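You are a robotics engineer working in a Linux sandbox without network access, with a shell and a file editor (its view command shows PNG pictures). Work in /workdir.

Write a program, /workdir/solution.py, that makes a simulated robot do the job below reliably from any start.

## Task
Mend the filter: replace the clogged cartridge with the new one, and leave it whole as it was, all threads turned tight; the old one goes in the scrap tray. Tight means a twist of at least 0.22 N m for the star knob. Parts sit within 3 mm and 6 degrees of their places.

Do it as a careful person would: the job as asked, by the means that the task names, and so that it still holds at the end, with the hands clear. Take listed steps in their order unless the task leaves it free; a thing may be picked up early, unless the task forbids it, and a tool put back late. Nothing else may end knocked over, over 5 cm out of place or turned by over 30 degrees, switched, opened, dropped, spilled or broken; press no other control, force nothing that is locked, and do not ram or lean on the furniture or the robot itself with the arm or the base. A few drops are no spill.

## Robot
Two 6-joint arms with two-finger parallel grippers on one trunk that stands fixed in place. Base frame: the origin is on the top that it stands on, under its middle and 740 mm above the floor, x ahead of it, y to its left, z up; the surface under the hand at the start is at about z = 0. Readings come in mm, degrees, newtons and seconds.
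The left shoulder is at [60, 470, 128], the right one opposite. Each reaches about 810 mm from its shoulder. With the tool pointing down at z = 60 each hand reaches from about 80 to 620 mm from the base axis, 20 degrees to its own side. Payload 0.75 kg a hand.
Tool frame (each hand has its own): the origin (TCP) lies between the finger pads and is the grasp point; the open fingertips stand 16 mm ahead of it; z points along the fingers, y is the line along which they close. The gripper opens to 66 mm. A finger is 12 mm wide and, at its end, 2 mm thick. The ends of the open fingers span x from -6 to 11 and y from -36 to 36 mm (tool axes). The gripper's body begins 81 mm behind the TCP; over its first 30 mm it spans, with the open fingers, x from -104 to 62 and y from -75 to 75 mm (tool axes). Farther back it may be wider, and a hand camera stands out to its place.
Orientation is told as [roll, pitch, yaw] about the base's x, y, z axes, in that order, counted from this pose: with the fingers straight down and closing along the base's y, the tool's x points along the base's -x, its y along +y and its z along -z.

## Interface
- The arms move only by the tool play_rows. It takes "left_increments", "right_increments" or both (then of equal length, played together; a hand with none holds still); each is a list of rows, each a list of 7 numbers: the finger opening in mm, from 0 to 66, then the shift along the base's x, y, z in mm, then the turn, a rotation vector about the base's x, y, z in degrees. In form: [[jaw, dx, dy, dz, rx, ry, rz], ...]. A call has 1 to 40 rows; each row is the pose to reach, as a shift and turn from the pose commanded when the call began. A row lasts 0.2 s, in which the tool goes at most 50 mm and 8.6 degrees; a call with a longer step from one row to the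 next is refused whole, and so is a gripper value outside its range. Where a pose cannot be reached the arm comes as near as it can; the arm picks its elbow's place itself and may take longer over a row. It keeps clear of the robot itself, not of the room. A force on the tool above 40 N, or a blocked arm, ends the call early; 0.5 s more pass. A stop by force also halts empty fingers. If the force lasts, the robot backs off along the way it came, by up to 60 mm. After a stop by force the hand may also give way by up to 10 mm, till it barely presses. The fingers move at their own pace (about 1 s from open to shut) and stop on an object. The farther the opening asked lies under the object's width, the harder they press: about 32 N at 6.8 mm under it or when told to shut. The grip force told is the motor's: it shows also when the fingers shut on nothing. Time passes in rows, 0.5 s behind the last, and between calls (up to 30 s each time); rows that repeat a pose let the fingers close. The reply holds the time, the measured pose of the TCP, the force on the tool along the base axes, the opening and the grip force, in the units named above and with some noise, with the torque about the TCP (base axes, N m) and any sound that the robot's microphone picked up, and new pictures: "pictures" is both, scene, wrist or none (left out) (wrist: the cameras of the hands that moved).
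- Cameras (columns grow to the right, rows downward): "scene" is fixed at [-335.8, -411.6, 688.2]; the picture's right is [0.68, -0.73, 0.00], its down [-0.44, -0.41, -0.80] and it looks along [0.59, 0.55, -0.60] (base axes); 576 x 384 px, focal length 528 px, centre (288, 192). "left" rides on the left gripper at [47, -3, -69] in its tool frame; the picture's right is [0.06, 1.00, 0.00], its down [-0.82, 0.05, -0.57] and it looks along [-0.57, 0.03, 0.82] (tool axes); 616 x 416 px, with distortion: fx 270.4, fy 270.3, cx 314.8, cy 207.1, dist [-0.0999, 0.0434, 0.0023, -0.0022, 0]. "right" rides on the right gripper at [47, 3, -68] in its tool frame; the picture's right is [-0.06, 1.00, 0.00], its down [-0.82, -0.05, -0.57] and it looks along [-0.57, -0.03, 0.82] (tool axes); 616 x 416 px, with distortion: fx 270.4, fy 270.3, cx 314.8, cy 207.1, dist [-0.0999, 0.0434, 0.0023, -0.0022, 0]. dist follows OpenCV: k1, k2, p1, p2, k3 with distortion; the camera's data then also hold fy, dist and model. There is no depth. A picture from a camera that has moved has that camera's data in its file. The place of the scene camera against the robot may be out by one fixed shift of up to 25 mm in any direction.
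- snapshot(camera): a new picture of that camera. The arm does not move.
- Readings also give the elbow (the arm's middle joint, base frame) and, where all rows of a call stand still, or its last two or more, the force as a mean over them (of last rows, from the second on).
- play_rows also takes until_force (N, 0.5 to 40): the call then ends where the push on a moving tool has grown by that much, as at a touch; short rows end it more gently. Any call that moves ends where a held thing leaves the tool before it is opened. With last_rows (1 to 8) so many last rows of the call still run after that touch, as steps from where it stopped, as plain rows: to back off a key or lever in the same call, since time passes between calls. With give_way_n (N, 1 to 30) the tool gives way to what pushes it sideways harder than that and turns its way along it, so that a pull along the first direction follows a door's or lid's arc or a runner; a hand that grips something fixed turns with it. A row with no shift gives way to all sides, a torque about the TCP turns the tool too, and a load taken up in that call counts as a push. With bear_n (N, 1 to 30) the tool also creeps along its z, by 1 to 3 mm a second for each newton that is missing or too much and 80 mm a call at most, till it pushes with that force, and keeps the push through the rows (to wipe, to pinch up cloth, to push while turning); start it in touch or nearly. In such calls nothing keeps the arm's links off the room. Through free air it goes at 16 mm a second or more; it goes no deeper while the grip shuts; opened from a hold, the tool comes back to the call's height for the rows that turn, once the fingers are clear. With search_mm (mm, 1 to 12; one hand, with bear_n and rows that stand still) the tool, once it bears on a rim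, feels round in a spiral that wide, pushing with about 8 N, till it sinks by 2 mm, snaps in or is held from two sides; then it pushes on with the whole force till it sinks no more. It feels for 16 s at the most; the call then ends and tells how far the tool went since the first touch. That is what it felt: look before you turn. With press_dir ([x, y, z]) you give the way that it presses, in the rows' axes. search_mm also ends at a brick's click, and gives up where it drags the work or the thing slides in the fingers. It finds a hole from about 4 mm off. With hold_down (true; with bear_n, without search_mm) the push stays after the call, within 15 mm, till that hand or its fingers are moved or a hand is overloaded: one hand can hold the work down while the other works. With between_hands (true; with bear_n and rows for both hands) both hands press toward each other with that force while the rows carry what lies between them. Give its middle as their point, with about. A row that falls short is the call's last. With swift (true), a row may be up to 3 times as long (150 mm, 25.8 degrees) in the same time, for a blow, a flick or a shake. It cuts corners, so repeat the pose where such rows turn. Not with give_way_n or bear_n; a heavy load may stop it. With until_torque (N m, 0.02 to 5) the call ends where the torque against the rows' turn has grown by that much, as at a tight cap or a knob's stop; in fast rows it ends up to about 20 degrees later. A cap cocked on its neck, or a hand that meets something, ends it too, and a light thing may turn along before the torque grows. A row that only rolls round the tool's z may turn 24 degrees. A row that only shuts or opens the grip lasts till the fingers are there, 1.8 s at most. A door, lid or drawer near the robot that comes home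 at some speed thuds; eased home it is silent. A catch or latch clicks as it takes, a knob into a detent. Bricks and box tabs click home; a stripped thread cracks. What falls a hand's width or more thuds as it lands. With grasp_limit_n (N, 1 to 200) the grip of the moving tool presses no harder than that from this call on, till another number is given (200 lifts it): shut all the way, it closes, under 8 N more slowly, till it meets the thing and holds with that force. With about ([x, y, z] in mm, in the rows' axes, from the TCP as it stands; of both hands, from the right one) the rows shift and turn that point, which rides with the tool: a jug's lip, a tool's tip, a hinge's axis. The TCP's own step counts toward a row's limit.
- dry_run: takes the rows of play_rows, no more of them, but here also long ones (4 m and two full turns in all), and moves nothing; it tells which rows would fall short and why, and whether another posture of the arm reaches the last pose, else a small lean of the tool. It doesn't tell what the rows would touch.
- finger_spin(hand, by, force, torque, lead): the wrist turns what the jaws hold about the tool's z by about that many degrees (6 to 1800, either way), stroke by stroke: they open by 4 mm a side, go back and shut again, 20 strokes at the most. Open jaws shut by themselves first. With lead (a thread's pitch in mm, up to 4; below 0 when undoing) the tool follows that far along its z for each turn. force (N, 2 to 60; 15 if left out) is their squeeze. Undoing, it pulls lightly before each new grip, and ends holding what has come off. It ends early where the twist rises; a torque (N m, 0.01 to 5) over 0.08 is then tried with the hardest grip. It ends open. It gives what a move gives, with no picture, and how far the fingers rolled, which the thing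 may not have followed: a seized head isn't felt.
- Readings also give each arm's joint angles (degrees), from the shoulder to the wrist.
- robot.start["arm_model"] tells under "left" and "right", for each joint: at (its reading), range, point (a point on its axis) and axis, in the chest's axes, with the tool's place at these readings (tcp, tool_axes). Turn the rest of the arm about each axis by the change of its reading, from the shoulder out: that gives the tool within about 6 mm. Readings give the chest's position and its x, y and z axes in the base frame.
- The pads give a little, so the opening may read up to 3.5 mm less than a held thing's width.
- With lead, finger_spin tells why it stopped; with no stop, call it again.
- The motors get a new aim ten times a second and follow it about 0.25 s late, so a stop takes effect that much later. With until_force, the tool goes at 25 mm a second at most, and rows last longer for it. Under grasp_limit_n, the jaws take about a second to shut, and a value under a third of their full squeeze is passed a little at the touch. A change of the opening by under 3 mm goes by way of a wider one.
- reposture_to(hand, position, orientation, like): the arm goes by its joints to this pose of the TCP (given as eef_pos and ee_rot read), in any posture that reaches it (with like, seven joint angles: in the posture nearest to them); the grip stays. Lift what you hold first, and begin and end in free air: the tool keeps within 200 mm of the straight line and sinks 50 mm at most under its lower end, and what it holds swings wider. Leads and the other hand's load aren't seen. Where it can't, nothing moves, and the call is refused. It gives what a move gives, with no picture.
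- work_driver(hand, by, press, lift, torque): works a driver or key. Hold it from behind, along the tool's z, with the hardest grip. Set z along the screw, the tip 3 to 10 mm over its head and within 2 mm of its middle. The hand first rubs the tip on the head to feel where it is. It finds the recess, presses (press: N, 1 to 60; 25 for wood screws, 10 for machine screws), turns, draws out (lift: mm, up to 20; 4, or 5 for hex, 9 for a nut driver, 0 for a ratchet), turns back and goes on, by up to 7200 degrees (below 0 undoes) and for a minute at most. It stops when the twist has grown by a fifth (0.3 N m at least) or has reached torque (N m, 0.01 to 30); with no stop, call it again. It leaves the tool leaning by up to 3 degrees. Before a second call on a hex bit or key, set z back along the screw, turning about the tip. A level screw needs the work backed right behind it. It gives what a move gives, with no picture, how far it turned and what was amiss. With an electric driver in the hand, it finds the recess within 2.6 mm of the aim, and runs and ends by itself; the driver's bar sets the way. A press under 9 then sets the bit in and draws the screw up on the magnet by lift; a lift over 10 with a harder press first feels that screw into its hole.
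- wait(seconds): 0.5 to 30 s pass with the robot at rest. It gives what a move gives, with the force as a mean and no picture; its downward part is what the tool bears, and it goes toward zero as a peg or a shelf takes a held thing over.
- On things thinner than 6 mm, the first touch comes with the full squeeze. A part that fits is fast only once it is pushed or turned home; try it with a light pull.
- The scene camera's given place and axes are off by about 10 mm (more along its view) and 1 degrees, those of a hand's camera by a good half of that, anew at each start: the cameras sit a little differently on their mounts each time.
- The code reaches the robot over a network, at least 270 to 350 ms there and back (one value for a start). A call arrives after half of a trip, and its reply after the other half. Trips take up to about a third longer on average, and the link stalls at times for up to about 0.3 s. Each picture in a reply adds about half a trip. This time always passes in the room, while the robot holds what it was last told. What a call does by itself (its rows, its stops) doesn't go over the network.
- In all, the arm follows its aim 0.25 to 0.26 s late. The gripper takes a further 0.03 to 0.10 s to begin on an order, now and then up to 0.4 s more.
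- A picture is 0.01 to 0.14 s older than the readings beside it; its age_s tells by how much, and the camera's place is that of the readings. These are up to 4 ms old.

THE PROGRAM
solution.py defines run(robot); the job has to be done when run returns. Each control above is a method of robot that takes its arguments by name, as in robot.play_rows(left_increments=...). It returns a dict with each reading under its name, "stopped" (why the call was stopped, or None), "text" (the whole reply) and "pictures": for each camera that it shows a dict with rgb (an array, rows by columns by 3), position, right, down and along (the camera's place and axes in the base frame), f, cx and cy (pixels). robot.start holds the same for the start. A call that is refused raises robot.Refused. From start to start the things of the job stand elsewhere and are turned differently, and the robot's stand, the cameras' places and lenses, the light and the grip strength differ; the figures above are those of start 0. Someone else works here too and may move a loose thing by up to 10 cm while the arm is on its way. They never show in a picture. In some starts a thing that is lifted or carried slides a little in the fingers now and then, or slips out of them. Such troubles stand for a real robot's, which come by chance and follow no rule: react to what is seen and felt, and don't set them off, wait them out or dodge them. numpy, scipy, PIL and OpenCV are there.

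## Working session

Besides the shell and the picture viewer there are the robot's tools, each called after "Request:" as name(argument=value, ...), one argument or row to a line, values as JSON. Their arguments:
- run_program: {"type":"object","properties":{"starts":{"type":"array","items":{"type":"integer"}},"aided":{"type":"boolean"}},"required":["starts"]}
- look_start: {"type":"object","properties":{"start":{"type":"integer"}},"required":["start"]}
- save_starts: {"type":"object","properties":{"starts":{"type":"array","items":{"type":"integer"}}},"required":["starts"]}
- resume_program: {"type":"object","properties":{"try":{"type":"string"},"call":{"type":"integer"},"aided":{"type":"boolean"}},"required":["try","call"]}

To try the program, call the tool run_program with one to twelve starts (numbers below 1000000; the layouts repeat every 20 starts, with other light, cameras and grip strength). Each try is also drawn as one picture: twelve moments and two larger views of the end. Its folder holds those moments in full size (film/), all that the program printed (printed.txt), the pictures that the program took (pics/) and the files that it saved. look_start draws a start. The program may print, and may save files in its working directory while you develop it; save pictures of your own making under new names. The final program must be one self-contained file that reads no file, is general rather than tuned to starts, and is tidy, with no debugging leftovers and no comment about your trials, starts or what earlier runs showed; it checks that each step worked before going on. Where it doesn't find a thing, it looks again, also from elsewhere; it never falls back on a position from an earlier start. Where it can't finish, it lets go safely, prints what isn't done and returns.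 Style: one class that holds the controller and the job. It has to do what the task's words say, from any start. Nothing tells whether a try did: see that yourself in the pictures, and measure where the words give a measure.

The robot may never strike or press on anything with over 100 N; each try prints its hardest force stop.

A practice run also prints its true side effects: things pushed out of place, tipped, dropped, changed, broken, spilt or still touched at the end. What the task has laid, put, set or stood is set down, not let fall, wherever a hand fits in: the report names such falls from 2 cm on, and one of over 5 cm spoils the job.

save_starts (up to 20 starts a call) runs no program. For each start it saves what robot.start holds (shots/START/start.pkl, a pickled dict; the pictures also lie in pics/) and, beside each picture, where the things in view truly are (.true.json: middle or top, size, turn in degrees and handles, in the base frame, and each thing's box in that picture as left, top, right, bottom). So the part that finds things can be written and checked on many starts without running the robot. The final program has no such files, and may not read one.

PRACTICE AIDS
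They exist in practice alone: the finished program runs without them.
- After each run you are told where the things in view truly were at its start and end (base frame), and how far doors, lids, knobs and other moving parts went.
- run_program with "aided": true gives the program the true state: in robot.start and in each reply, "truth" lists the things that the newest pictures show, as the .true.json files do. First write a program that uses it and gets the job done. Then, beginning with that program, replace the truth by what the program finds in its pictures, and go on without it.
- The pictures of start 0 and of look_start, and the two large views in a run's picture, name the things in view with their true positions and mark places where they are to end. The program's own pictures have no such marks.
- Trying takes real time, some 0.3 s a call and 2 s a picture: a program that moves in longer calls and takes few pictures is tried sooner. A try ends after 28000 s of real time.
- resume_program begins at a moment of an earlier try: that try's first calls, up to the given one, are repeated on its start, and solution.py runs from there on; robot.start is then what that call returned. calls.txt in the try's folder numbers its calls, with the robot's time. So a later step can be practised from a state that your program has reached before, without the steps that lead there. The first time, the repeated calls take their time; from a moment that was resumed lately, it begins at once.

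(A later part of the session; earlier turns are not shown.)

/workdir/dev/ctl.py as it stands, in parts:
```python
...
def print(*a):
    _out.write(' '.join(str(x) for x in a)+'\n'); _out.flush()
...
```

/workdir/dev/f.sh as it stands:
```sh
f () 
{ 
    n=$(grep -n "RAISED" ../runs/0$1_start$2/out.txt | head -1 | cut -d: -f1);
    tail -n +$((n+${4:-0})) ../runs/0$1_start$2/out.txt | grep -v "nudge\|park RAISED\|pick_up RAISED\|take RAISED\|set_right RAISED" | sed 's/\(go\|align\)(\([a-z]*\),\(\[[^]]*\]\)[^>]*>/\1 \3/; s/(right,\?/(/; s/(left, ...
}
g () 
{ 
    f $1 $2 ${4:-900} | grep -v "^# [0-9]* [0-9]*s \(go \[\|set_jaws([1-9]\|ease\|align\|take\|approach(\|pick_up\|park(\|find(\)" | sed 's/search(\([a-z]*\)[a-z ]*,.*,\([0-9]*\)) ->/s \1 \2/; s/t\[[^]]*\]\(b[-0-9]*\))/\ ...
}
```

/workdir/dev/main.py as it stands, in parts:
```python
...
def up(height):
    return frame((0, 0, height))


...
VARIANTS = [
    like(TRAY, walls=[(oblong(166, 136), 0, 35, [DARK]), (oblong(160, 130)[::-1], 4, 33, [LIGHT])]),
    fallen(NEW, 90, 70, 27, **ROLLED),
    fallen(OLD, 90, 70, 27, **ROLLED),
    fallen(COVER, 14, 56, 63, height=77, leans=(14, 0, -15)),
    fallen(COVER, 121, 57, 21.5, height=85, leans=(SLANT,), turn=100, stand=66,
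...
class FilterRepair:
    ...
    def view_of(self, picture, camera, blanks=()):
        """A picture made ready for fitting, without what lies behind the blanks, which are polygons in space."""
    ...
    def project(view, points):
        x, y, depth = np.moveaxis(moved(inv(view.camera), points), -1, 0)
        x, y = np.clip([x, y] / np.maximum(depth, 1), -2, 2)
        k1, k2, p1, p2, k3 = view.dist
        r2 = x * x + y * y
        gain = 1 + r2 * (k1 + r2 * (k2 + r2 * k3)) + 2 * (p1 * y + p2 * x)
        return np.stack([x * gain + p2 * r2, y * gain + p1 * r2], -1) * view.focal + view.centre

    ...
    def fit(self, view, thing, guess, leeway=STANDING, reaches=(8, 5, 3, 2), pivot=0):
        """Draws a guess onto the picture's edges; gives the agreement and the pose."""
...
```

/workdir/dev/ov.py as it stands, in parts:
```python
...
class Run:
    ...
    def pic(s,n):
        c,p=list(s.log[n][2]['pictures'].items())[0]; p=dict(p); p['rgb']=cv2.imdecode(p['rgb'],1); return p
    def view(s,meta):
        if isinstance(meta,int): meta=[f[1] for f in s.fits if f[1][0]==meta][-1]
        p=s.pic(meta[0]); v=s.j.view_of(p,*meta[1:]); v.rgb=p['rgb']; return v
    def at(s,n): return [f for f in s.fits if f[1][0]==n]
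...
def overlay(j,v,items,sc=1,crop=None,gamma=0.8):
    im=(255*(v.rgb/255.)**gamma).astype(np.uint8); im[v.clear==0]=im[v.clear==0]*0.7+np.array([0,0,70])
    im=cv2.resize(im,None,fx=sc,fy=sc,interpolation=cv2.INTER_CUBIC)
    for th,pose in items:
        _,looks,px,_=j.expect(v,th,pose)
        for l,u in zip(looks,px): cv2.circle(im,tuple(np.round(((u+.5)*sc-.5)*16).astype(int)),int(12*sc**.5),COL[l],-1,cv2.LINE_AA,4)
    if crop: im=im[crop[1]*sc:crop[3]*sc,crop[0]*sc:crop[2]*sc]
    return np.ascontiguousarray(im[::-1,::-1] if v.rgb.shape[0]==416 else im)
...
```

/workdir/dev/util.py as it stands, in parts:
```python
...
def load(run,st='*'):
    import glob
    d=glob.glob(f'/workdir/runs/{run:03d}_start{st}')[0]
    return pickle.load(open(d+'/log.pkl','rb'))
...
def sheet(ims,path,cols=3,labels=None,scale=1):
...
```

```bash
cd /workdir/dev; . ./f.sh; cat ../runs/023_start2/printed.txt | head; grep -n "RAISED" ../runs/023_start2/out.txt | head; grep "search(cover" ../runs/023_start2/out.txt | sed 's/  */ /g' | cut -c1-190 | head -50
```

```text
Done: take off the knob
DROP cover 30 65
cover: it is not between the fingers
Stopped: the cover is not to be found. Not done: take off the cover, put the clogged cartridge in the tray, fit the new cartridge, refit the cover, tighten the knob.
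clock 964.5 calls 260 cpu 436
211:# 159   357s     set_jaws RAISED RuntimeError it is not between the fingers
212:# 159   357s   park RAISED RuntimeError it is not between the fingers
270:# 189   528s       find RAISED LookupError the cover is not to be found
271:# 189   528s     pick_up RAISED LookupError the cover is not to be found
272:# 189   528s   park RAISED LookupError the cover is not to be found
327:# 218   713s       find RAISED LookupError the cover is not to be found
328:# 218   713s     pick_up RAISED LookupError the cover is not to be found
329:# 218   713s   park RAISED LookupError the cover is not to be found
388:# 249   935s       find RAISED LookupError the cover is not to be found
389:# 249   935s     pick_up RAISED LookupError the cover is not to be found
# 140 316s search(cover,[246.6 -56.4 77.5]t[ 0. -0.1]b179,10) -> (0.74,[246.5 -56.5 77.6]t[0.1 0. ]b179) TRUE [240. -50. 110.]
# 143 321s search(cover,[246.5 -56.5 77.6]t[0.1 0. ]b179,10) -> (0.69,[246.3 -56.3 77.3]t[0.2 0.1]b179) TRUE [240. -50. 110.]
# 145 324s search(cover,[246.3 -56.3 77.3]t[0.2 0.1]b179,10) -> (0.61,[246.1 -56.7 78.1]t[0.1 0.2]b173) TRUE [240. -50. 110.]
# 165 371s search(cover,[ 329.7 -396.3 0. ]t[-45.4 24.2]b152,120) -> (0.05,[ 358.4 -454.9 -0.6]t[ 0. -0.]b-0) TRUE [ 344. -431. 34.]
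# 165 371s search(cover,[ 329.7 -396.3 0. ]t[-45.4 24.2]b152,120) -> (0.08,[ 205.8 -367.1 -0.8]t[0. 0.]b71) TRUE [ 344. -431. 34.]
# 165 371s search(cover,[ 329.7 -396.3 0. ]t[-45.4 24.2]b152,120) -> (0.37,[ 323.1 -448. -3.4]t[0.4 0.2]b24) TRUE [ 344. -431. 34.]
# 166 371s search(cover,[ 190. -260. 0.]t[0. 0.]b0,400) -> (0.21,[ 7. -1.2 0.5]t[-0.1 0.2]b-0) TRUE [ 344. -431. 34.]
# 169 382s search(cover,[ 286.6 -430.2 0. ]t[0. 0.]b10,200) -> (0.06,[ 133.1 -376.6 0.1]t[0. 0.]b0) TRUE [ 344. -431. 34.]
# 169 382s search(cover,[ 286.6 -430.2 0. ]t[0. 0.]b10,200) -> (0.11,[ 333.1 -436.2 1.1]t[0.1 0.1]b77) TRUE [ 344. -431. 34.]
# 169 382s search(cover,[ 286.6 -430.2 0. ]t[0. 0.]b10,200) -> (0.33,[ 318.6 -441.2 -2.6]t[0.5 0.2]b23) TRUE [ 344. -431. 34.]
# 171 395s search(cover,[ 389.2 -280.1 0. ]t[0. 0.]b30,200) -> (0.12,[ 509.4 -112.7 0.4]t[0. 0.1]b0) TRUE [ 344. -431. 34.]
# 171 395s search(cover,[ 389.2 -280.1 0. ]t[0. 0.]b30,200) -> (0.19,[ 486.4 -105.1 -0.5]t[-0.1 -0.1]b71) TRUE [ 344. -431. 34.]
# 171 395s search(cover,[ 389.2 -280.1 0. ]t[0. 0.]b30,200) -> (0.40,[ 323.2 -447.5 -1.9]t[0.3 0.1]b22) TRUE [ 344. -431. 34.]
# 173 410s search(cover,[ 427.2 -568.5 0. ]t[0. 0.]b-15,200) -> (0.11,[ 313.5 -407.4 -0.5]t[ 0. -0.]b0) TRUE [ 344. -431. 34.]
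# 173 410s search(cover,[ 427.2 -568.5 0. ]t[0. 0.]b-15,200) -> (0.12,[ 351.3 -431. -1.5]t[0. 0.]b165) TRUE [ 344. -431. 34.]
# 173 410s search(cover,[ 427.2 -568.5 0. ]t[0. 0.]b-15,200) -> (0.40,[ 325.2 -454.8 -0.4]t[0. 0.]b26) TRUE [ 344. -431. 34.]
# 175 424s search(cover,[ 325.2 -454.8 0. ]t[0. 0.]b26,200) -> (0.07,[ 351.8 -456.7 0.1]t[0.2 0.1]b4) TRUE [ 344. -431. 34.]
# 175 424s search(cover,[ 325.2 -454.8 0. ]t[0. 0.]b26,200) -> (0.13,[ 341.8 -453.1 -0.2]t[0.1 0.1]b-33) TRUE [ 344. -431. 34.]
# 175 424s search(cover,[ 325.2 -454.8 0. ]t[0. 0.]b26,200) -> (0.34,[ 322. -450. -2.6]t[0.6 0.3]b24) TRUE [ 344. -431. 34.]
# 177 439s search(cover,[ 175.1 -270.9 0. ]t[0. 0.]b60,200) -> (0.17,[ 97.8 -91.4 -0.4]t[0. 0.]b-0) TRUE [ 344. -431. 34.]
# 177 439s search(cover,[ 175.1 -270.9 0. ]t[0. 0.]b60,200) -> (0.14,[ 94.4 -92.8 -0.3]t[ 0. -0.]b-71) TRUE [ 344. -431. 34.]
# 177 439s search(cover,[ 175.1 -270.9 0. ]t[0. 0.]b60,200) -> (0.45,[ 325.7 -448.5 -2.1]t[0.1 0. ]b25) TRUE [ 344. -431. 34.]
# 179 455s search(cover,[ 325.7 -448.5 0. ]t[0.1 0. ]b25,200) -> (0.09,[ 355.4 -450.9 -0. ]t[0.1 0. ]b-2) TRUE [ 344. -431. 34.]
# 179 455s search(cover,[ 325.7 -448.5 0. ]t[0.1 0. ]b25,200) -> (0.11,[ 346.4 -462.2 0.4]t[ 0. -0.2]b100) TRUE [ 344. -431. 34.]
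# 179 455s search(cover,[ 325.7 -448.5 0. ]t[0.1 0. ]b25,200) -> (0.34,[ 322.4 -449.9 -3.7]t[0.6 0.3]b24) TRUE [ 344. -431. 34.]
# 181 468s search(cover,[ 236.3 -617.9 0. ]t[0. 0.]b-40,200) -> (0.15,[ 331.6 -442.8 0.9]t[-0.1 -0. ]b0) TRUE [ 344. -431. 34.]
# 181 468s search(cover,[ 236.3 -617.9 0. ]t[0. 0.]b-40,200) -> (0.22,[ 325.6 -443.4 -1.8]t[0. 0.]b-60) TRUE [ 344. -431. 34.]
# 181 468s search(cover,[ 236.3 -617.9 0. ]t[0. 0.]b-40,200) -> (0.36,[ 370.4 -447. -3.6]t[-0.2 -0. ]b-177) TRUE [ 344. -431. 34.]
# 183 483s search(cover,[ 531.4 -250.3 0. ]t[0. 0.]b25,200) -> (0.21,[ 496.8 -122.1 -1.1]t[ 0.1 -0. ]b3)
# 183 483s search(cover,[ 531.4 -250.3 0. ]t[0. 0.]b25,200) -> (0.20,[ 500.6 -124. -0.6]t[0.1 0. ]b-177)
# 183 483s search(cover,[ 531.4 -250.3 0. ]t[0. 0.]b25,200) -> (0.32,[ 518.6 -135.8 -1.2]t[-0. -0.]b-179)
# 185 499s search(cover,[ 190.1 -113. 0. ]t[0. 0.]b70,200) -> (0.10,[ 87.3 -218.3 -0.1]t[0. 0.]b0)
# 185 499s search(cover,[ 190.1 -113. 0. ]t[0. 0.]b70,200) -> (0.16,[ 3.5 -11.4 -0.2]t[-0. -0.]b-121)
# 185 499s search(cover,[ 190.1 -113. 0. ]t[0. 0.]b70,200) -> (0.33,[-6.8 28.1 -1.4]t[ 0. -0.1]b-72)
# 187 513s search(cover,[394.3 -71.8 0. ]t[0. 0.]b50,200) -> (0.19,[490.7 -97.7 -0.6]t[-0.1 -0. ]b0)
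# 187 513s search(cover,[394.3 -71.8 0. ]t[0. 0.]b50,200) -> (0.22,[ 486.9 -100.8 -0.3]t[0.1 0.1]b-45)
# 187 513s search(cover,[394.3 -71.8 0. ]t[0. 0.]b50,200) -> (0.35,[259. 78.2 -1.7]t[ 0.1 -0.5]b95)
# 189 528s search(cover,[238. 18.5 0. ]t[0. 0.]b70,200) -> (0.14,[268.1 157.8 1.4]t[-0.1 0. ]b-0)
# 189 528s search(cover,[238. 18.5 0. ]t[0. 0.]b70,200) -> (0.18,[266.6 153.4 -0.3]t[ 0.1 -0.1]b108)
# 189 528s search(cover,[238. 18.5 0. ]t[0. 0.]b70,200) -> (0.33,[51.9 -8.6 -2.8]t[ 0.2 -0. ]b177)
# 196 557s search(cover,[ 325.7 -448.5 0. ]t[0.1 0. ]b25,120) -> (0.16,[ 329.6 -363. -1.5]t[ 0.2 -0.1]b-1) TRUE [ 344. -431. 34.]
# 196 557s search(cover,[ 325.7 -448.5 0. ]t[0.1 0. ]b25,120) -> (0.17,[ 349.8 -430.4 0.4]t[ 0. -0.1]b-168) TRUE [ 344. -431. 34.]
# 196 557s search(cover,[ 325.7 -448.5 0. ]t[0.1 0. ]b25,120) -> (0.35,[ 319.7 -442.3 -2.8]t[-0. -0.]b23) TRUE [ 344. -431. 34.]
# 197 557s search(cover,[190. 260. 0.]t[0. 0.]b0,400) -> (0.25,[-55.5 564. 0.5]t[0.2 0.1]b0) TRUE [ 344. -431. 34.]
# 200 568s search(cover,[238. -18.7 0. ]t[0. 0.]b-70,200) -> (0.09,[380.1 80.9 0. ]t[-0.2 0. ]b0) TRUE [ 344. -431. 34.]
# 200 568s search(cover,[238. -18.7 0. ]t[0. 0.]b-70,200) -> (0.19,[ 118.7 -100.2 -0.3]t[0.1 0. ]b19) TRUE [ 344. -431. 34.]
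# 200 568s search(cover,[238. -18.7 0. ]t[0. 0.]b-70,200) -> (0.39,[66. 29. -1.5]t[-0. 0.]b-173) TRUE [ 344. -431. 34.]
# 202 581s search(cover,[394.3 71.6 0. ]t[0. 0.]b-50,200) -> (0.16,[ 585.2 -126.2 -0.3]t[-0. 0.]b-0) TRUE [ 344. -431. 34.]
# 202 581s search(cover,[394.3 71.6 0. ]t[0. 0.]b-50,200) -> (0.22,[ 486.6 -123.2 3.4]t[-0.1 0. ]b-102) TRUE [ 344. -431. 34.]
# 202 581s search(cover,[394.3 71.6 0. ]t[0. 0.]b-50,200) -> (0.38,[589.3 211.2 -0.3]t[-0.4 0.2]b-20) TRUE [ 344. -431. 34.]
```

```bash
cd /workdir/dev; . ./f.sh; cat ../runs/023_start5/printed.txt | head; grep "search(cover" ../runs/023_start5/out.txt | sed 's/  */ /g' | cut -c1-190 | head -36
```

```text
DROP knob 100 20
knob: it is not between the fingers
Done: take off the knob
DROP cover 30 -62
cover: it is not between the fingers
Stopped: the cover is not to be found. Not done: take off the cover, put the clogged cartridge in the tray, fit the new cartridge, refit the cover, tighten the knob.
clock 1080.8 calls 323 cpu 440
# 205 458s search(cover,[133.8 -45.9 77.2]t[0.1 0.2]b-179,10) -> (0.73,[133.7 -45.9 77.1]t[0.2 0.2]b-179) TRUE [140. -50. 110.]
# 208 463s search(cover,[133.7 -45.9 77.1]t[0.2 0.2]b-179,10) -> (0.71,[133.4 -45.9 77.3]t[0.2 0.2]b0) TRUE [140. -50. 110.]
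# 210 466s search(cover,[133.4 -45.9 77.3]t[0.2 0.2]b0,10) -> (0.60,[133.7 -45.6 77.5]t[0.2 0.1]b-0) TRUE [140. -50. 110.]
# 230 513s search(cover,[ 337.2 -513.4 0. ]t[33.6 37.6]b-132,120) -> (0.17,[ 388.2 -498.5 -1.9]t[-0.1 -0. ]b-5) TRUE [ 392. -513. 34.]
# 230 513s search(cover,[ 337.2 -513.4 0. ]t[33.6 37.6]b-132,120) -> (0.18,[ 381.6 -502.8 -2.7]t[0.1 0.1]b63) TRUE [ 392. -513. 34.]
# 230 513s search(cover,[ 337.2 -513.4 0. ]t[33.6 37.6]b-132,120) -> (0.40,[ 375. -498.5 -2.1]t[-0.2 0.1]b-27) TRUE [ 392. -513. 34.]
# 231 513s search(cover,[ 190. -260. 0.]t[0. 0.]b0,400) -> (0.21,[-5.9 3.9 0.9]t[0.1 0.1]b0) TRUE [ 392. -513. 34.]
# 234 523s search(cover,[ 286.3 -429.9 0. ]t[0. 0.]b10,200) -> (0.14,[ 387.4 -498.9 0.2]t[-0.1 -0.1]b-0) TRUE [ 392. -513. 34.]
# 234 523s search(cover,[ 286.3 -429.9 0. ]t[0. 0.]b10,200) -> (0.17,[ 156.6 -232.4 1.6]t[-0. -0.]b66) TRUE [ 392. -513. 34.]
# 234 523s search(cover,[ 286.3 -429.9 0. ]t[0. 0.]b10,200) -> (0.36,[ 423.3 -527.2 -1.9]t[-0.1 0.1]b132) TRUE [ 392. -513. 34.]
# 236 537s search(cover,[ 426.9 -568.2 0. ]t[0. 0.]b-15,200) -> (0.09,[ 274.8 -689.1 -0. ]t[ 0. -0.]b0) TRUE [ 392. -513. 34.]
# 236 537s search(cover,[ 426.9 -568.2 0. ]t[0. 0.]b-15,200) -> (0.16,[ 403.4 -525.2 -1.5]t[ 0. -0.]b125) TRUE [ 392. -513. 34.]
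# 236 537s search(cover,[ 426.9 -568.2 0. ]t[0. 0.]b-15,200) -> (0.45,[ 376.9 -495.7 -2.2]t[ 0.3 -0.1]b-27) TRUE [ 392. -513. 34.]
# 238 549s search(cover,[ 376.9 -495.7 0. ]t[ 0.3 -0.1]b-27,200) -> (0.10,[ 539.1 -675.7 0. ]t[0. 0.1]b0) TRUE [ 392. -513. 34.]
# 238 549s search(cover,[ 376.9 -495.7 0. ]t[ 0.3 -0.1]b-27,200) -> (0.17,[ 388.2 -501. 0.7]t[-0.1 -0. ]b-139) TRUE [ 392. -513. 34.]
# 238 549s search(cover,[ 376.9 -495.7 0. ]t[ 0.3 -0.1]b-27,200) -> (0.38,[ 375.1 -495.9 -1.4]t[ 0.3 -0.2]b-27) TRUE [ 392. -513. 34.]
# 240 563s search(cover,[ 236. -617.6 0. ]t[0. 0.]b-40,200) -> (0.08,[ 135.2 -495.5 0.1]t[-0. -0.]b0) TRUE [ 392. -513. 34.]
# 240 563s search(cover,[ 236. -617.6 0. ]t[0. 0.]b-40,200) -> (0.12,[ 405.1 -509. -0. ]t[0. 0.]b-130) TRUE [ 392. -513. 34.]
# 240 563s search(cover,[ 236. -617.6 0. ]t[0. 0.]b-40,200) -> (0.24,[ 427.6 -709.6 0.2]t[-0. -0.3]b-88) TRUE [ 392. -513. 34.]
# 242 579s search(cover,[ 388.9 -279.8 0. ]t[0. 0.]b30,200) -> (0.12,[342. -83.3 0. ]t[-0.1 0. ]b0) TRUE [ 392. -513. 34.]
# 242 579s search(cover,[ 388.9 -279.8 0. ]t[0. 0.]b30,200) -> (0.17,[ 263.6 -243.6 -0.4]t[-0.1 0. ]b-107) TRUE [ 392. -513. 34.]
# 242 579s search(cover,[ 388.9 -279.8 0. ]t[0. 0.]b30,200) -> (0.37,[ 384.9 -477.8 0.3]t[-0. 0.]b-29) TRUE [ 392. -513. 34.]
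# 244 592s search(cover,[ 174.8 -270.6 0. ]t[0. 0.]b60,200) -> (0.28,[ 250.5 -198.5 -0.6]t[-0.1 -0.1]b-1) TRUE [ 392. -513. 34.]
# 244 592s search(cover,[ 174.8 -270.6 0. ]t[0. 0.]b60,200) -> (0.26,[ 249.6 -206.9 -1.2]t[0. 0.]b121) TRUE [ 392. -513. 34.]
# 244 592s search(cover,[ 174.8 -270.6 0. ]t[0. 0.]b60,200) -> (0.45,[ 305.7 -173.5 0.1]t[-0.2 -0. ]b4) TRUE [ 392. -513. 34.]
# 246 606s search(cover,[ 305.7 -173.5 0. ]t[-0.2 -0. ]b4,200) -> (0.16,[ 345.3 -148.6 1.3]t[ 0.1 -0. ]b0)
# 246 606s search(cover,[ 305.7 -173.5 0. ]t[-0.2 -0. ]b4,200) -> (0.23,[ 336.1 -189.7 1. ]t[0. 0.]b-11)
# 246 606s search(cover,[ 305.7 -173.5 0. ]t[-0.2 -0. ]b4,200) -> (0.40,[ 395.8 -109.9 1.5]t[ 0.6 -0.2]b-16)
# 248 620s search(cover,[ 531.1 -250. 0. ]t[0. 0.]b25,200) -> (0.12,[459.6 -86.1 0.2]t[ 0.1 -0. ]b-0)
# 248 620s search(cover,[ 531.1 -250. 0. ]t[0. 0.]b25,200) -> (0.20,[ 625.2 -444.4 -0.2]t[-0. -0.]b23)
# 248 620s search(cover,[ 531.1 -250. 0. ]t[0. 0.]b25,200) -> (0.36,[588.5 -66.5 0. ]t[-0.3 -0. ]b3)
# 250 637s search(cover,[ 189.8 -112.7 0. ]t[0. 0.]b70,200) -> (0.26,[ 342.4 -181.2 0.7]t[-0.3 -0.1]b0)
# 250 637s search(cover,[ 189.8 -112.7 0. ]t[0. 0.]b70,200) -> (0.31,[ 339.5 -182.5 -1.5]t[0.1 0. ]b75)
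# 250 637s search(cover,[ 189.8 -112.7 0. ]t[0. 0.]b70,200) -> (0.37,[ 23.1 -41.9 -0.6]t[ 0.1 -0.2]b116)
# 252 653s search(cover,[394. -71.5 0. ]t[0. 0.]b50,200) -> (0.22,[ 495.6 -209.5 -0.1]t[-0.1 -0.2]b0)
# 252 653s search(cover,[394. -71.5 0. ]t[0. 0.]b50,200) -> (0.24,[ 491.9 -209.5 -1.6]t[0.2 0. ]b-154)
```

```bash
cd /workdir/dev; OMP_NUM_THREADS=1 python ov.py 23:2:165,175,177 23:5:230,236,238; python - <<'E'
import pickle
for s,n in ((2,165),(5,230)):
    D=pickle.load(open(f'/workdir/runs/023_start{s}/dev.pkl','rb'))
    print([t for t in D['log'][n][2]['truth'] if 'cover' in t['name']])
E
```

```text
[{'name': 'filter cover', 'centre': [344.0, -431.0, 34.0], 'size': [88.0, 88.0, 65.0], 'yaw': 102.0, 'tilt': 121, 'foot_top_z': [-33.0, 101.0]}]
[{'name': 'filter cover', 'centre': [392.0, -513.0, 34.0], 'size': [88.0, 88.0, 65.0], 'yaw': 144.0, 'tilt': 121, 'foot_top_z': [-23.0, 91.0]}]
```

View /tmp/a.png

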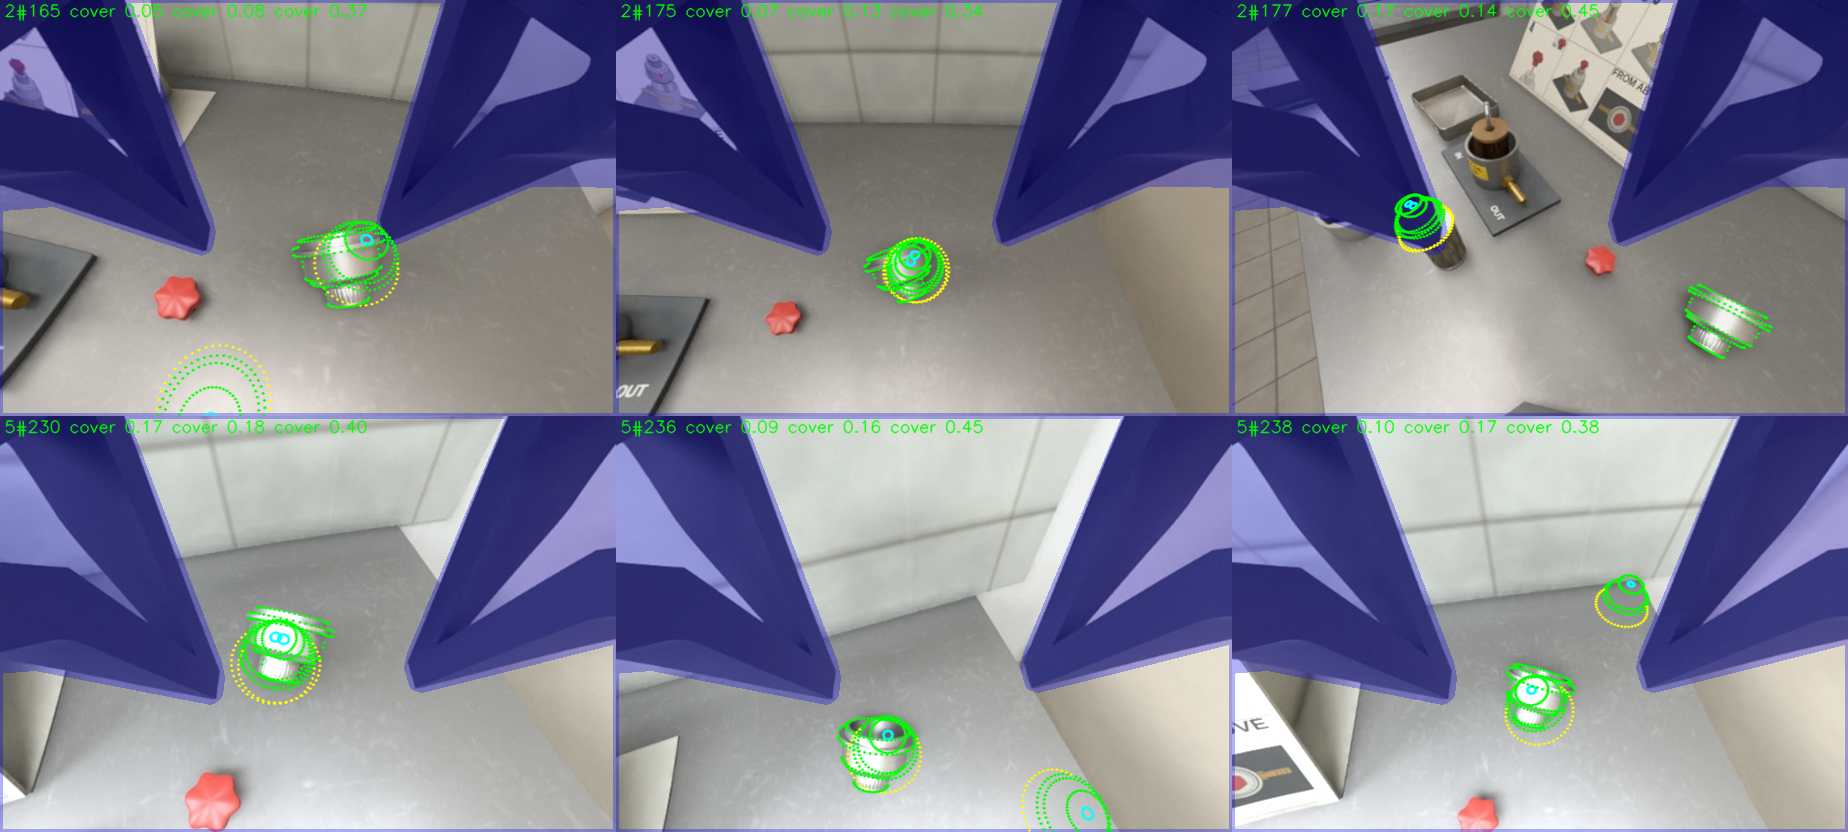

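```bash
cd /workdir/dev; cat samp.py; cat t13.py; cat > t21.py <<'E'
from ov import *
import main
ims=[];L=[]
shape=[v for v in VARIANTS if v.name=='cover' and v.turn][0]
for run,st,ns in ((23,2,(165,175,177)),(23,5,(230,236,238))):
    R=Run(run,st)
    for n in ns:
        f=R.at(n)[2]; v=R.view(n)
        vv=R.j.view_of(R.pic(n),*f[1][1:])
        sc,pose=R.j.fit(vv,shape,f[4][1])
        c=R.j.project(v,(pose@shape.lie@up(30))[:3,3]).astype(int)
        crop=(c[0]-70,c[1]-60,c[0]+70,c[1]+60)
        ims+= [overlay(R.j,v,[],3,crop),overlay(R.j,v,[(shape,pose)],3,crop)]; L+=['',f'{sc:.2f}']
sheet(ims,'/tmp/a.png',4,L)
E
OMP_NUM_THREADS=1 python t21.py
```

```text
from ov import *
TRUE={"knob":"star knob","cover":"filter cover"}
def collect():
    S=[]
    for d in sorted(glob.glob('/workdir/runs/01[89]_start*')+glob.glob('/workdir/runs/0[2-9]?_start*')):
        run,st=d.split('/')[-1].split('_start'); R=Run(int(run),st); seen=set()
        for f in R.fits:
            n=f[1][0]
            if n in seen or hasattr(f[2][0],'edges'): continue
            seen.add(n)
            for nm in('knob','cover','new cartridge','clogged cartridge'):
                t=f[5].get(TRUE.get(nm,nm))
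                if t and (t.get('tilt',0)>30 and 0<t['centre'][2]<40 or nm=='cover' and t.get('tilt',0)>9 and t['centre'][2]<44):
                    p=R.pic(n); v=R.j.view_of(p,*f[1][1:]); c=np.array(t['centre']); px=R.j.project(v,c)
                    if R.j.sample(v.clear,px) and (norm(c-v.camera[:3,3])<430 or v.rgb.shape[0]==384 and f[2][0].name==nm): S.append((nm,t,int(run),int(st),n,p,f[1]))
    pickle.dump(S,open('/tmp/samp.pkl','wb')); return S
if __name__=='__main__':
    S=collect(); j=Run(19,22).j; ims=[];L=[]
    for nm,t,run,st,n,p,meta in S:
        v=j.view_of(p,*meta[1:]); c=np.array(t['centre']); d=norm(c-v.camera[:3,3])
        if d>300: continue
        px=j.project(v,c); h=int((32 if nm=='knob' else 70)*270/d)
        im=cv2.getRectSubPix(p['rgb'],(2*h,2*h),tuple(px)); ims.append(cv2.resize(im[::-1,::-1],(260,260),interpolation=cv2.INTER_CUBIC)); L.append(f'{st}#{n} {t["tilt"]}')
    print(len(S),len(ims)); sheet(ims,'/tmp/a.png',7,L)
from ov import *
import time
S=pickle.load(open('/tmp/samp.pkl','rb')); j=Run(19,22).j; ims=[];L=[]; k=int(sys.argv[1])
P={p.name:p for p in(KNOB,COVER,NEW,OLD)}
S=[s for s in S if s[5]['rgb'].shape[0]==416 and (s[0]=='knob')==k and (s[3],s[4]) not in((11,201),(11,204),(11,199),(12,232)) and s[3]!=7]
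for nm,t,run,st,n,p,meta in S[:48]:
    v=j.view_of(p,*meta[1:]); c=np.array(t['centre']); d=norm(c-v.camera[:3,3]); t0=time.time()
    V=[P[nm]]+[f for f in VARIANTS if f.name==nm]
    res=[(*j.search(v,th,frame((c[0]+20,c[1]-15,0)),120),th) for th in V]
    sc,pose,th=best(res); mid=(pose@getattr(th,'lie',np.eye(4))@up(P[nm].height/2))[:3,3]
    print(nm[:5],st,n,t['tilt'],'d%.0f'%d,' '.join('%.2f/%3.0f'%(r[0],r[1][2,3]) for r in res),mid-c,'%.0fs'%(time.time()-t0),flush=True)
    px=j.project(v,mid).astype(int); h=int((32 if nm=='knob' else 70)*270/d); v.rgb=p['rgb']
    im=overlay(j,v,[(th,pose)],4,(max(px[0]-h,0),max(px[1]-h,0),px[0]+h,px[1]+h))
    if im.size: ims.append(cv2.resize(im,(220,220),interpolation=cv2.INTER_AREA)); L.append(f'{st}#{n} {sc:.2f}')
sheet(ims,f'/tmp/a{k}.png',8,L)
```

View /tmp/a.png

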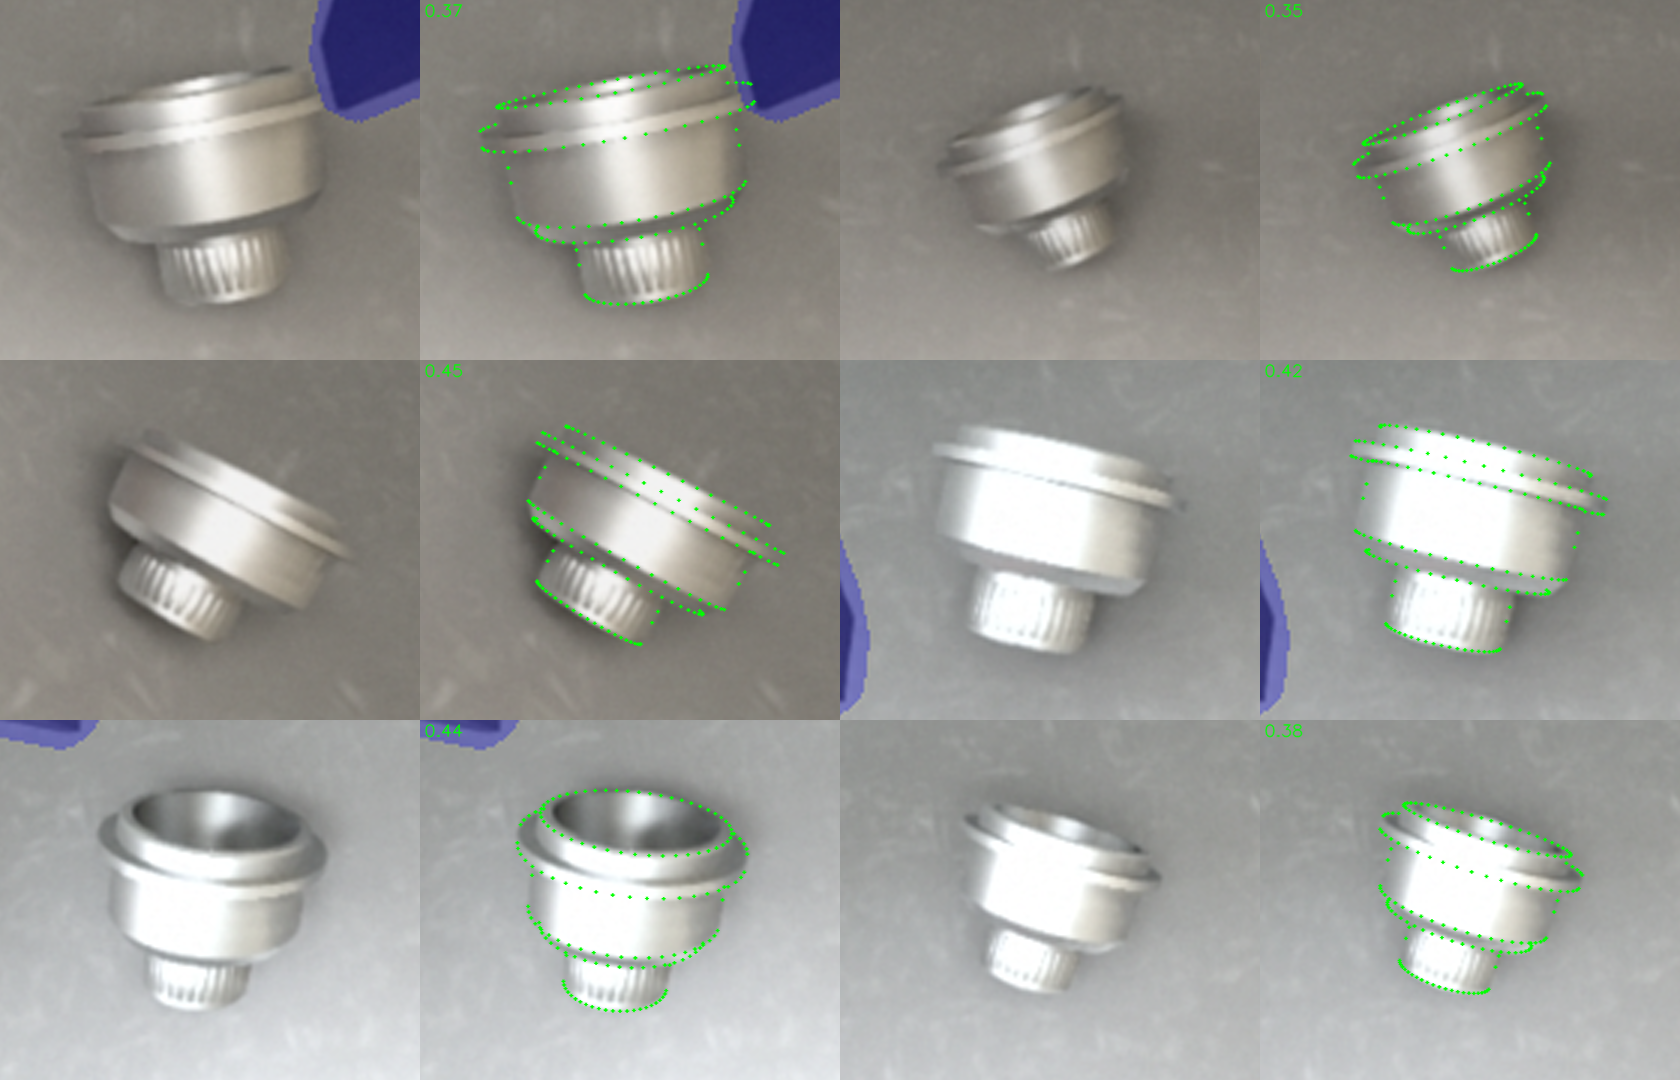

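```bash
cd /workdir/dev; cat > t22.py <<'E'
import pickle,glob,sys,numpy as np
for d in sorted(glob.glob('/workdir/runs/020_start*')+glob.glob('/workdir/runs/017_start*')):
    L=pickle.load(open(d+'/dev.pkl','rb'))['log']; o=''
    for a in('left','right'):
        J=np.array([l[2][a+'_joint angles'] for l in L if a+'_joint angles' in l[2]])
        o+=f' {a} j5 {J[:,5].min():.0f}..{J[:,5].max():.0f} j4 {np.abs(J[:,4]).max():.0f} j3 {J[:,3].min():.0f}..{J[:,3].max():.0f}'
    print(d[-11:],o)
E
python t22.py; cat t20.py
```

```text
017_start20  left j5 44..120 j4 4 j3 29..140 right j5 47..111 j4 6 j3 54..144
017_start21  left j5 46..118 j4 2 j3 34..137 right j5 49..108 j4 1 j3 51..148
017_start22  left j5 43..123 j4 1 j3 21..125 right j5 46..106 j4 4 j3 51..139
017_start23  left j5 61..109 j4 3 j3 43..117 right j5 48..112 j4 2 j3 36..144
017_start24  left j5 51..111 j4 3 j3 62..145 right j5 61..109 j4 1 j3 38..126
017_start25  left j5 49..106 j4 1 j3 41..141 right j5 46..106 j4 4 j3 63..148
017_start26  left j5 43..111 j4 3 j3 41..133 right j5 46..106 j4 1 j3 53..148
017_start27  left j5 50..109 j4 5 j3 41..142 right j5 42..111 j4 4 j3 65..154
017_start28  left j5 58..109 j4 2 j3 43..120 right j5 43..108 j4 4 j3 40..148
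017_start29  left j5 50..117 j4 2 j3 38..131 right j5 42..103 j4 2 j3 64..150
017_start30  left j5 46..118 j4 1 j3 34..130 right j5 47..106 j4 2 j3 52..148
017_start31  left j5 60..108 j4 5 j3 40..126 right j5 48..114 j4 4 j3 33..144
020_start44  left j5 50..106 j4 2 j3 62..145 right j5 50..109 j4 1 j3 33..134
020_start45  left j5 50..105 j4 1 j3 37..140 right j5 45..105 j4 4 j3 65..156
020_start46  left j5 62..111 j4 3 j3 50..103 right j5 61..108 j4 1 j3 56..153
020_start47  left j5 50..106 j4 5 j3 35..142 right j5 43..103 j4 3 j3 66..145
020_start48  left j5 59..111 j4 1 j3 39..120 right j5 44..108 j4 4 j3 41..148
020_start49  left j5 49..109 j4 2 j3 36..132 right j5 41..110 j4 3 j3 65..151
020_start50  left j5 47..108 j4 1 j3 32..129 right j5 46..106 j4 2 j3 54..148
020_start51  left j5 60..111 j4 5 j3 37..126 right j5 49..112 j4 4 j3 36..144
020_start52  left j5 42..108 j4 3 j3 63..144 right j5 49..109 j4 2 j3 34..137
020_start53  left j5 50..119 j4 2 j3 31..126 right j5 45..103 j4 4 j3 67..143
020_start54  left j5 46..104 j4 3 j3 78..137 right j5 37..109 j4 3 j3 27..141
020_start55  left j5 60..113 j4 3 j3 34..116 right j5 41..109 j4 2 j3 39..144
from ov import *
ims=[];L=[]
run=int(sys.argv[1])
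for d in sorted(glob.glob(f'/workdir/runs/{run:03d}_start*')):
    st=d.split('start')[1]; R=Run(run,st); j=R.j
    im=np.full((350,700,3),255,np.uint8); P=lambda p:(np.array(p)[...,1::-1]*-.5+[350,330]).astype(np.int32)
    n0,state=R.states[2 if run>21 else 0]
    for a,b in zip(j.arms,state['arms']): a.errors,a.mount=b.errors,b.mount
    import re
    for l in open(d+'/out.txt'):
        m=re.match(r'#\s*(\d+).*map_\w+\((\w+)',l)
        if m:
            n=int(m[1])+1; arm=j.arms[m[2]=='right']; j.now=R.log[n-1][2]
            j.robot.snapshot=lambda camera:{'pictures':{camera:R.pic(n)}}; j.map_clutter(arm)
            for p in P(arm.clutter.data): cv2.circle(im,tuple(p),2,(150,150,150),-1)
            for p in P(arm.spots): cv2.circle(im,tuple(p),1,(0,200,0),-1)
    T={}
    for nm,k,o in R.log:
        for t in (o.get('truth') or []): T.setdefault(t['name'],t)
    last={}
    for nm,k,o in R.log:
        if nm=='play_rows':
            for arm in j.arms:
                if f'{arm.name}_increments' in k:
                    j.now=o; p=j.pose(arm)
                    if p[2,3]<185: cv2.polylines(im,[P(moved(p,BODY))],True,(150,150,255),1)
    for nm,t in T.items():
        if 'centre' in t: cv2.polylines(im,[P(moved(frame(t['centre'])@spin(t['yaw']),np.insert(oblong(*t['size'][:2]),2,0,axis=1)))],True,(255,0,0),1)
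    if 'oil filter leaflet' in T and not L: print(T['oil filter leaflet'])
    ims.append(im);L.append(st)
sheet(ims,'/tmp/a.png',3,L)
```

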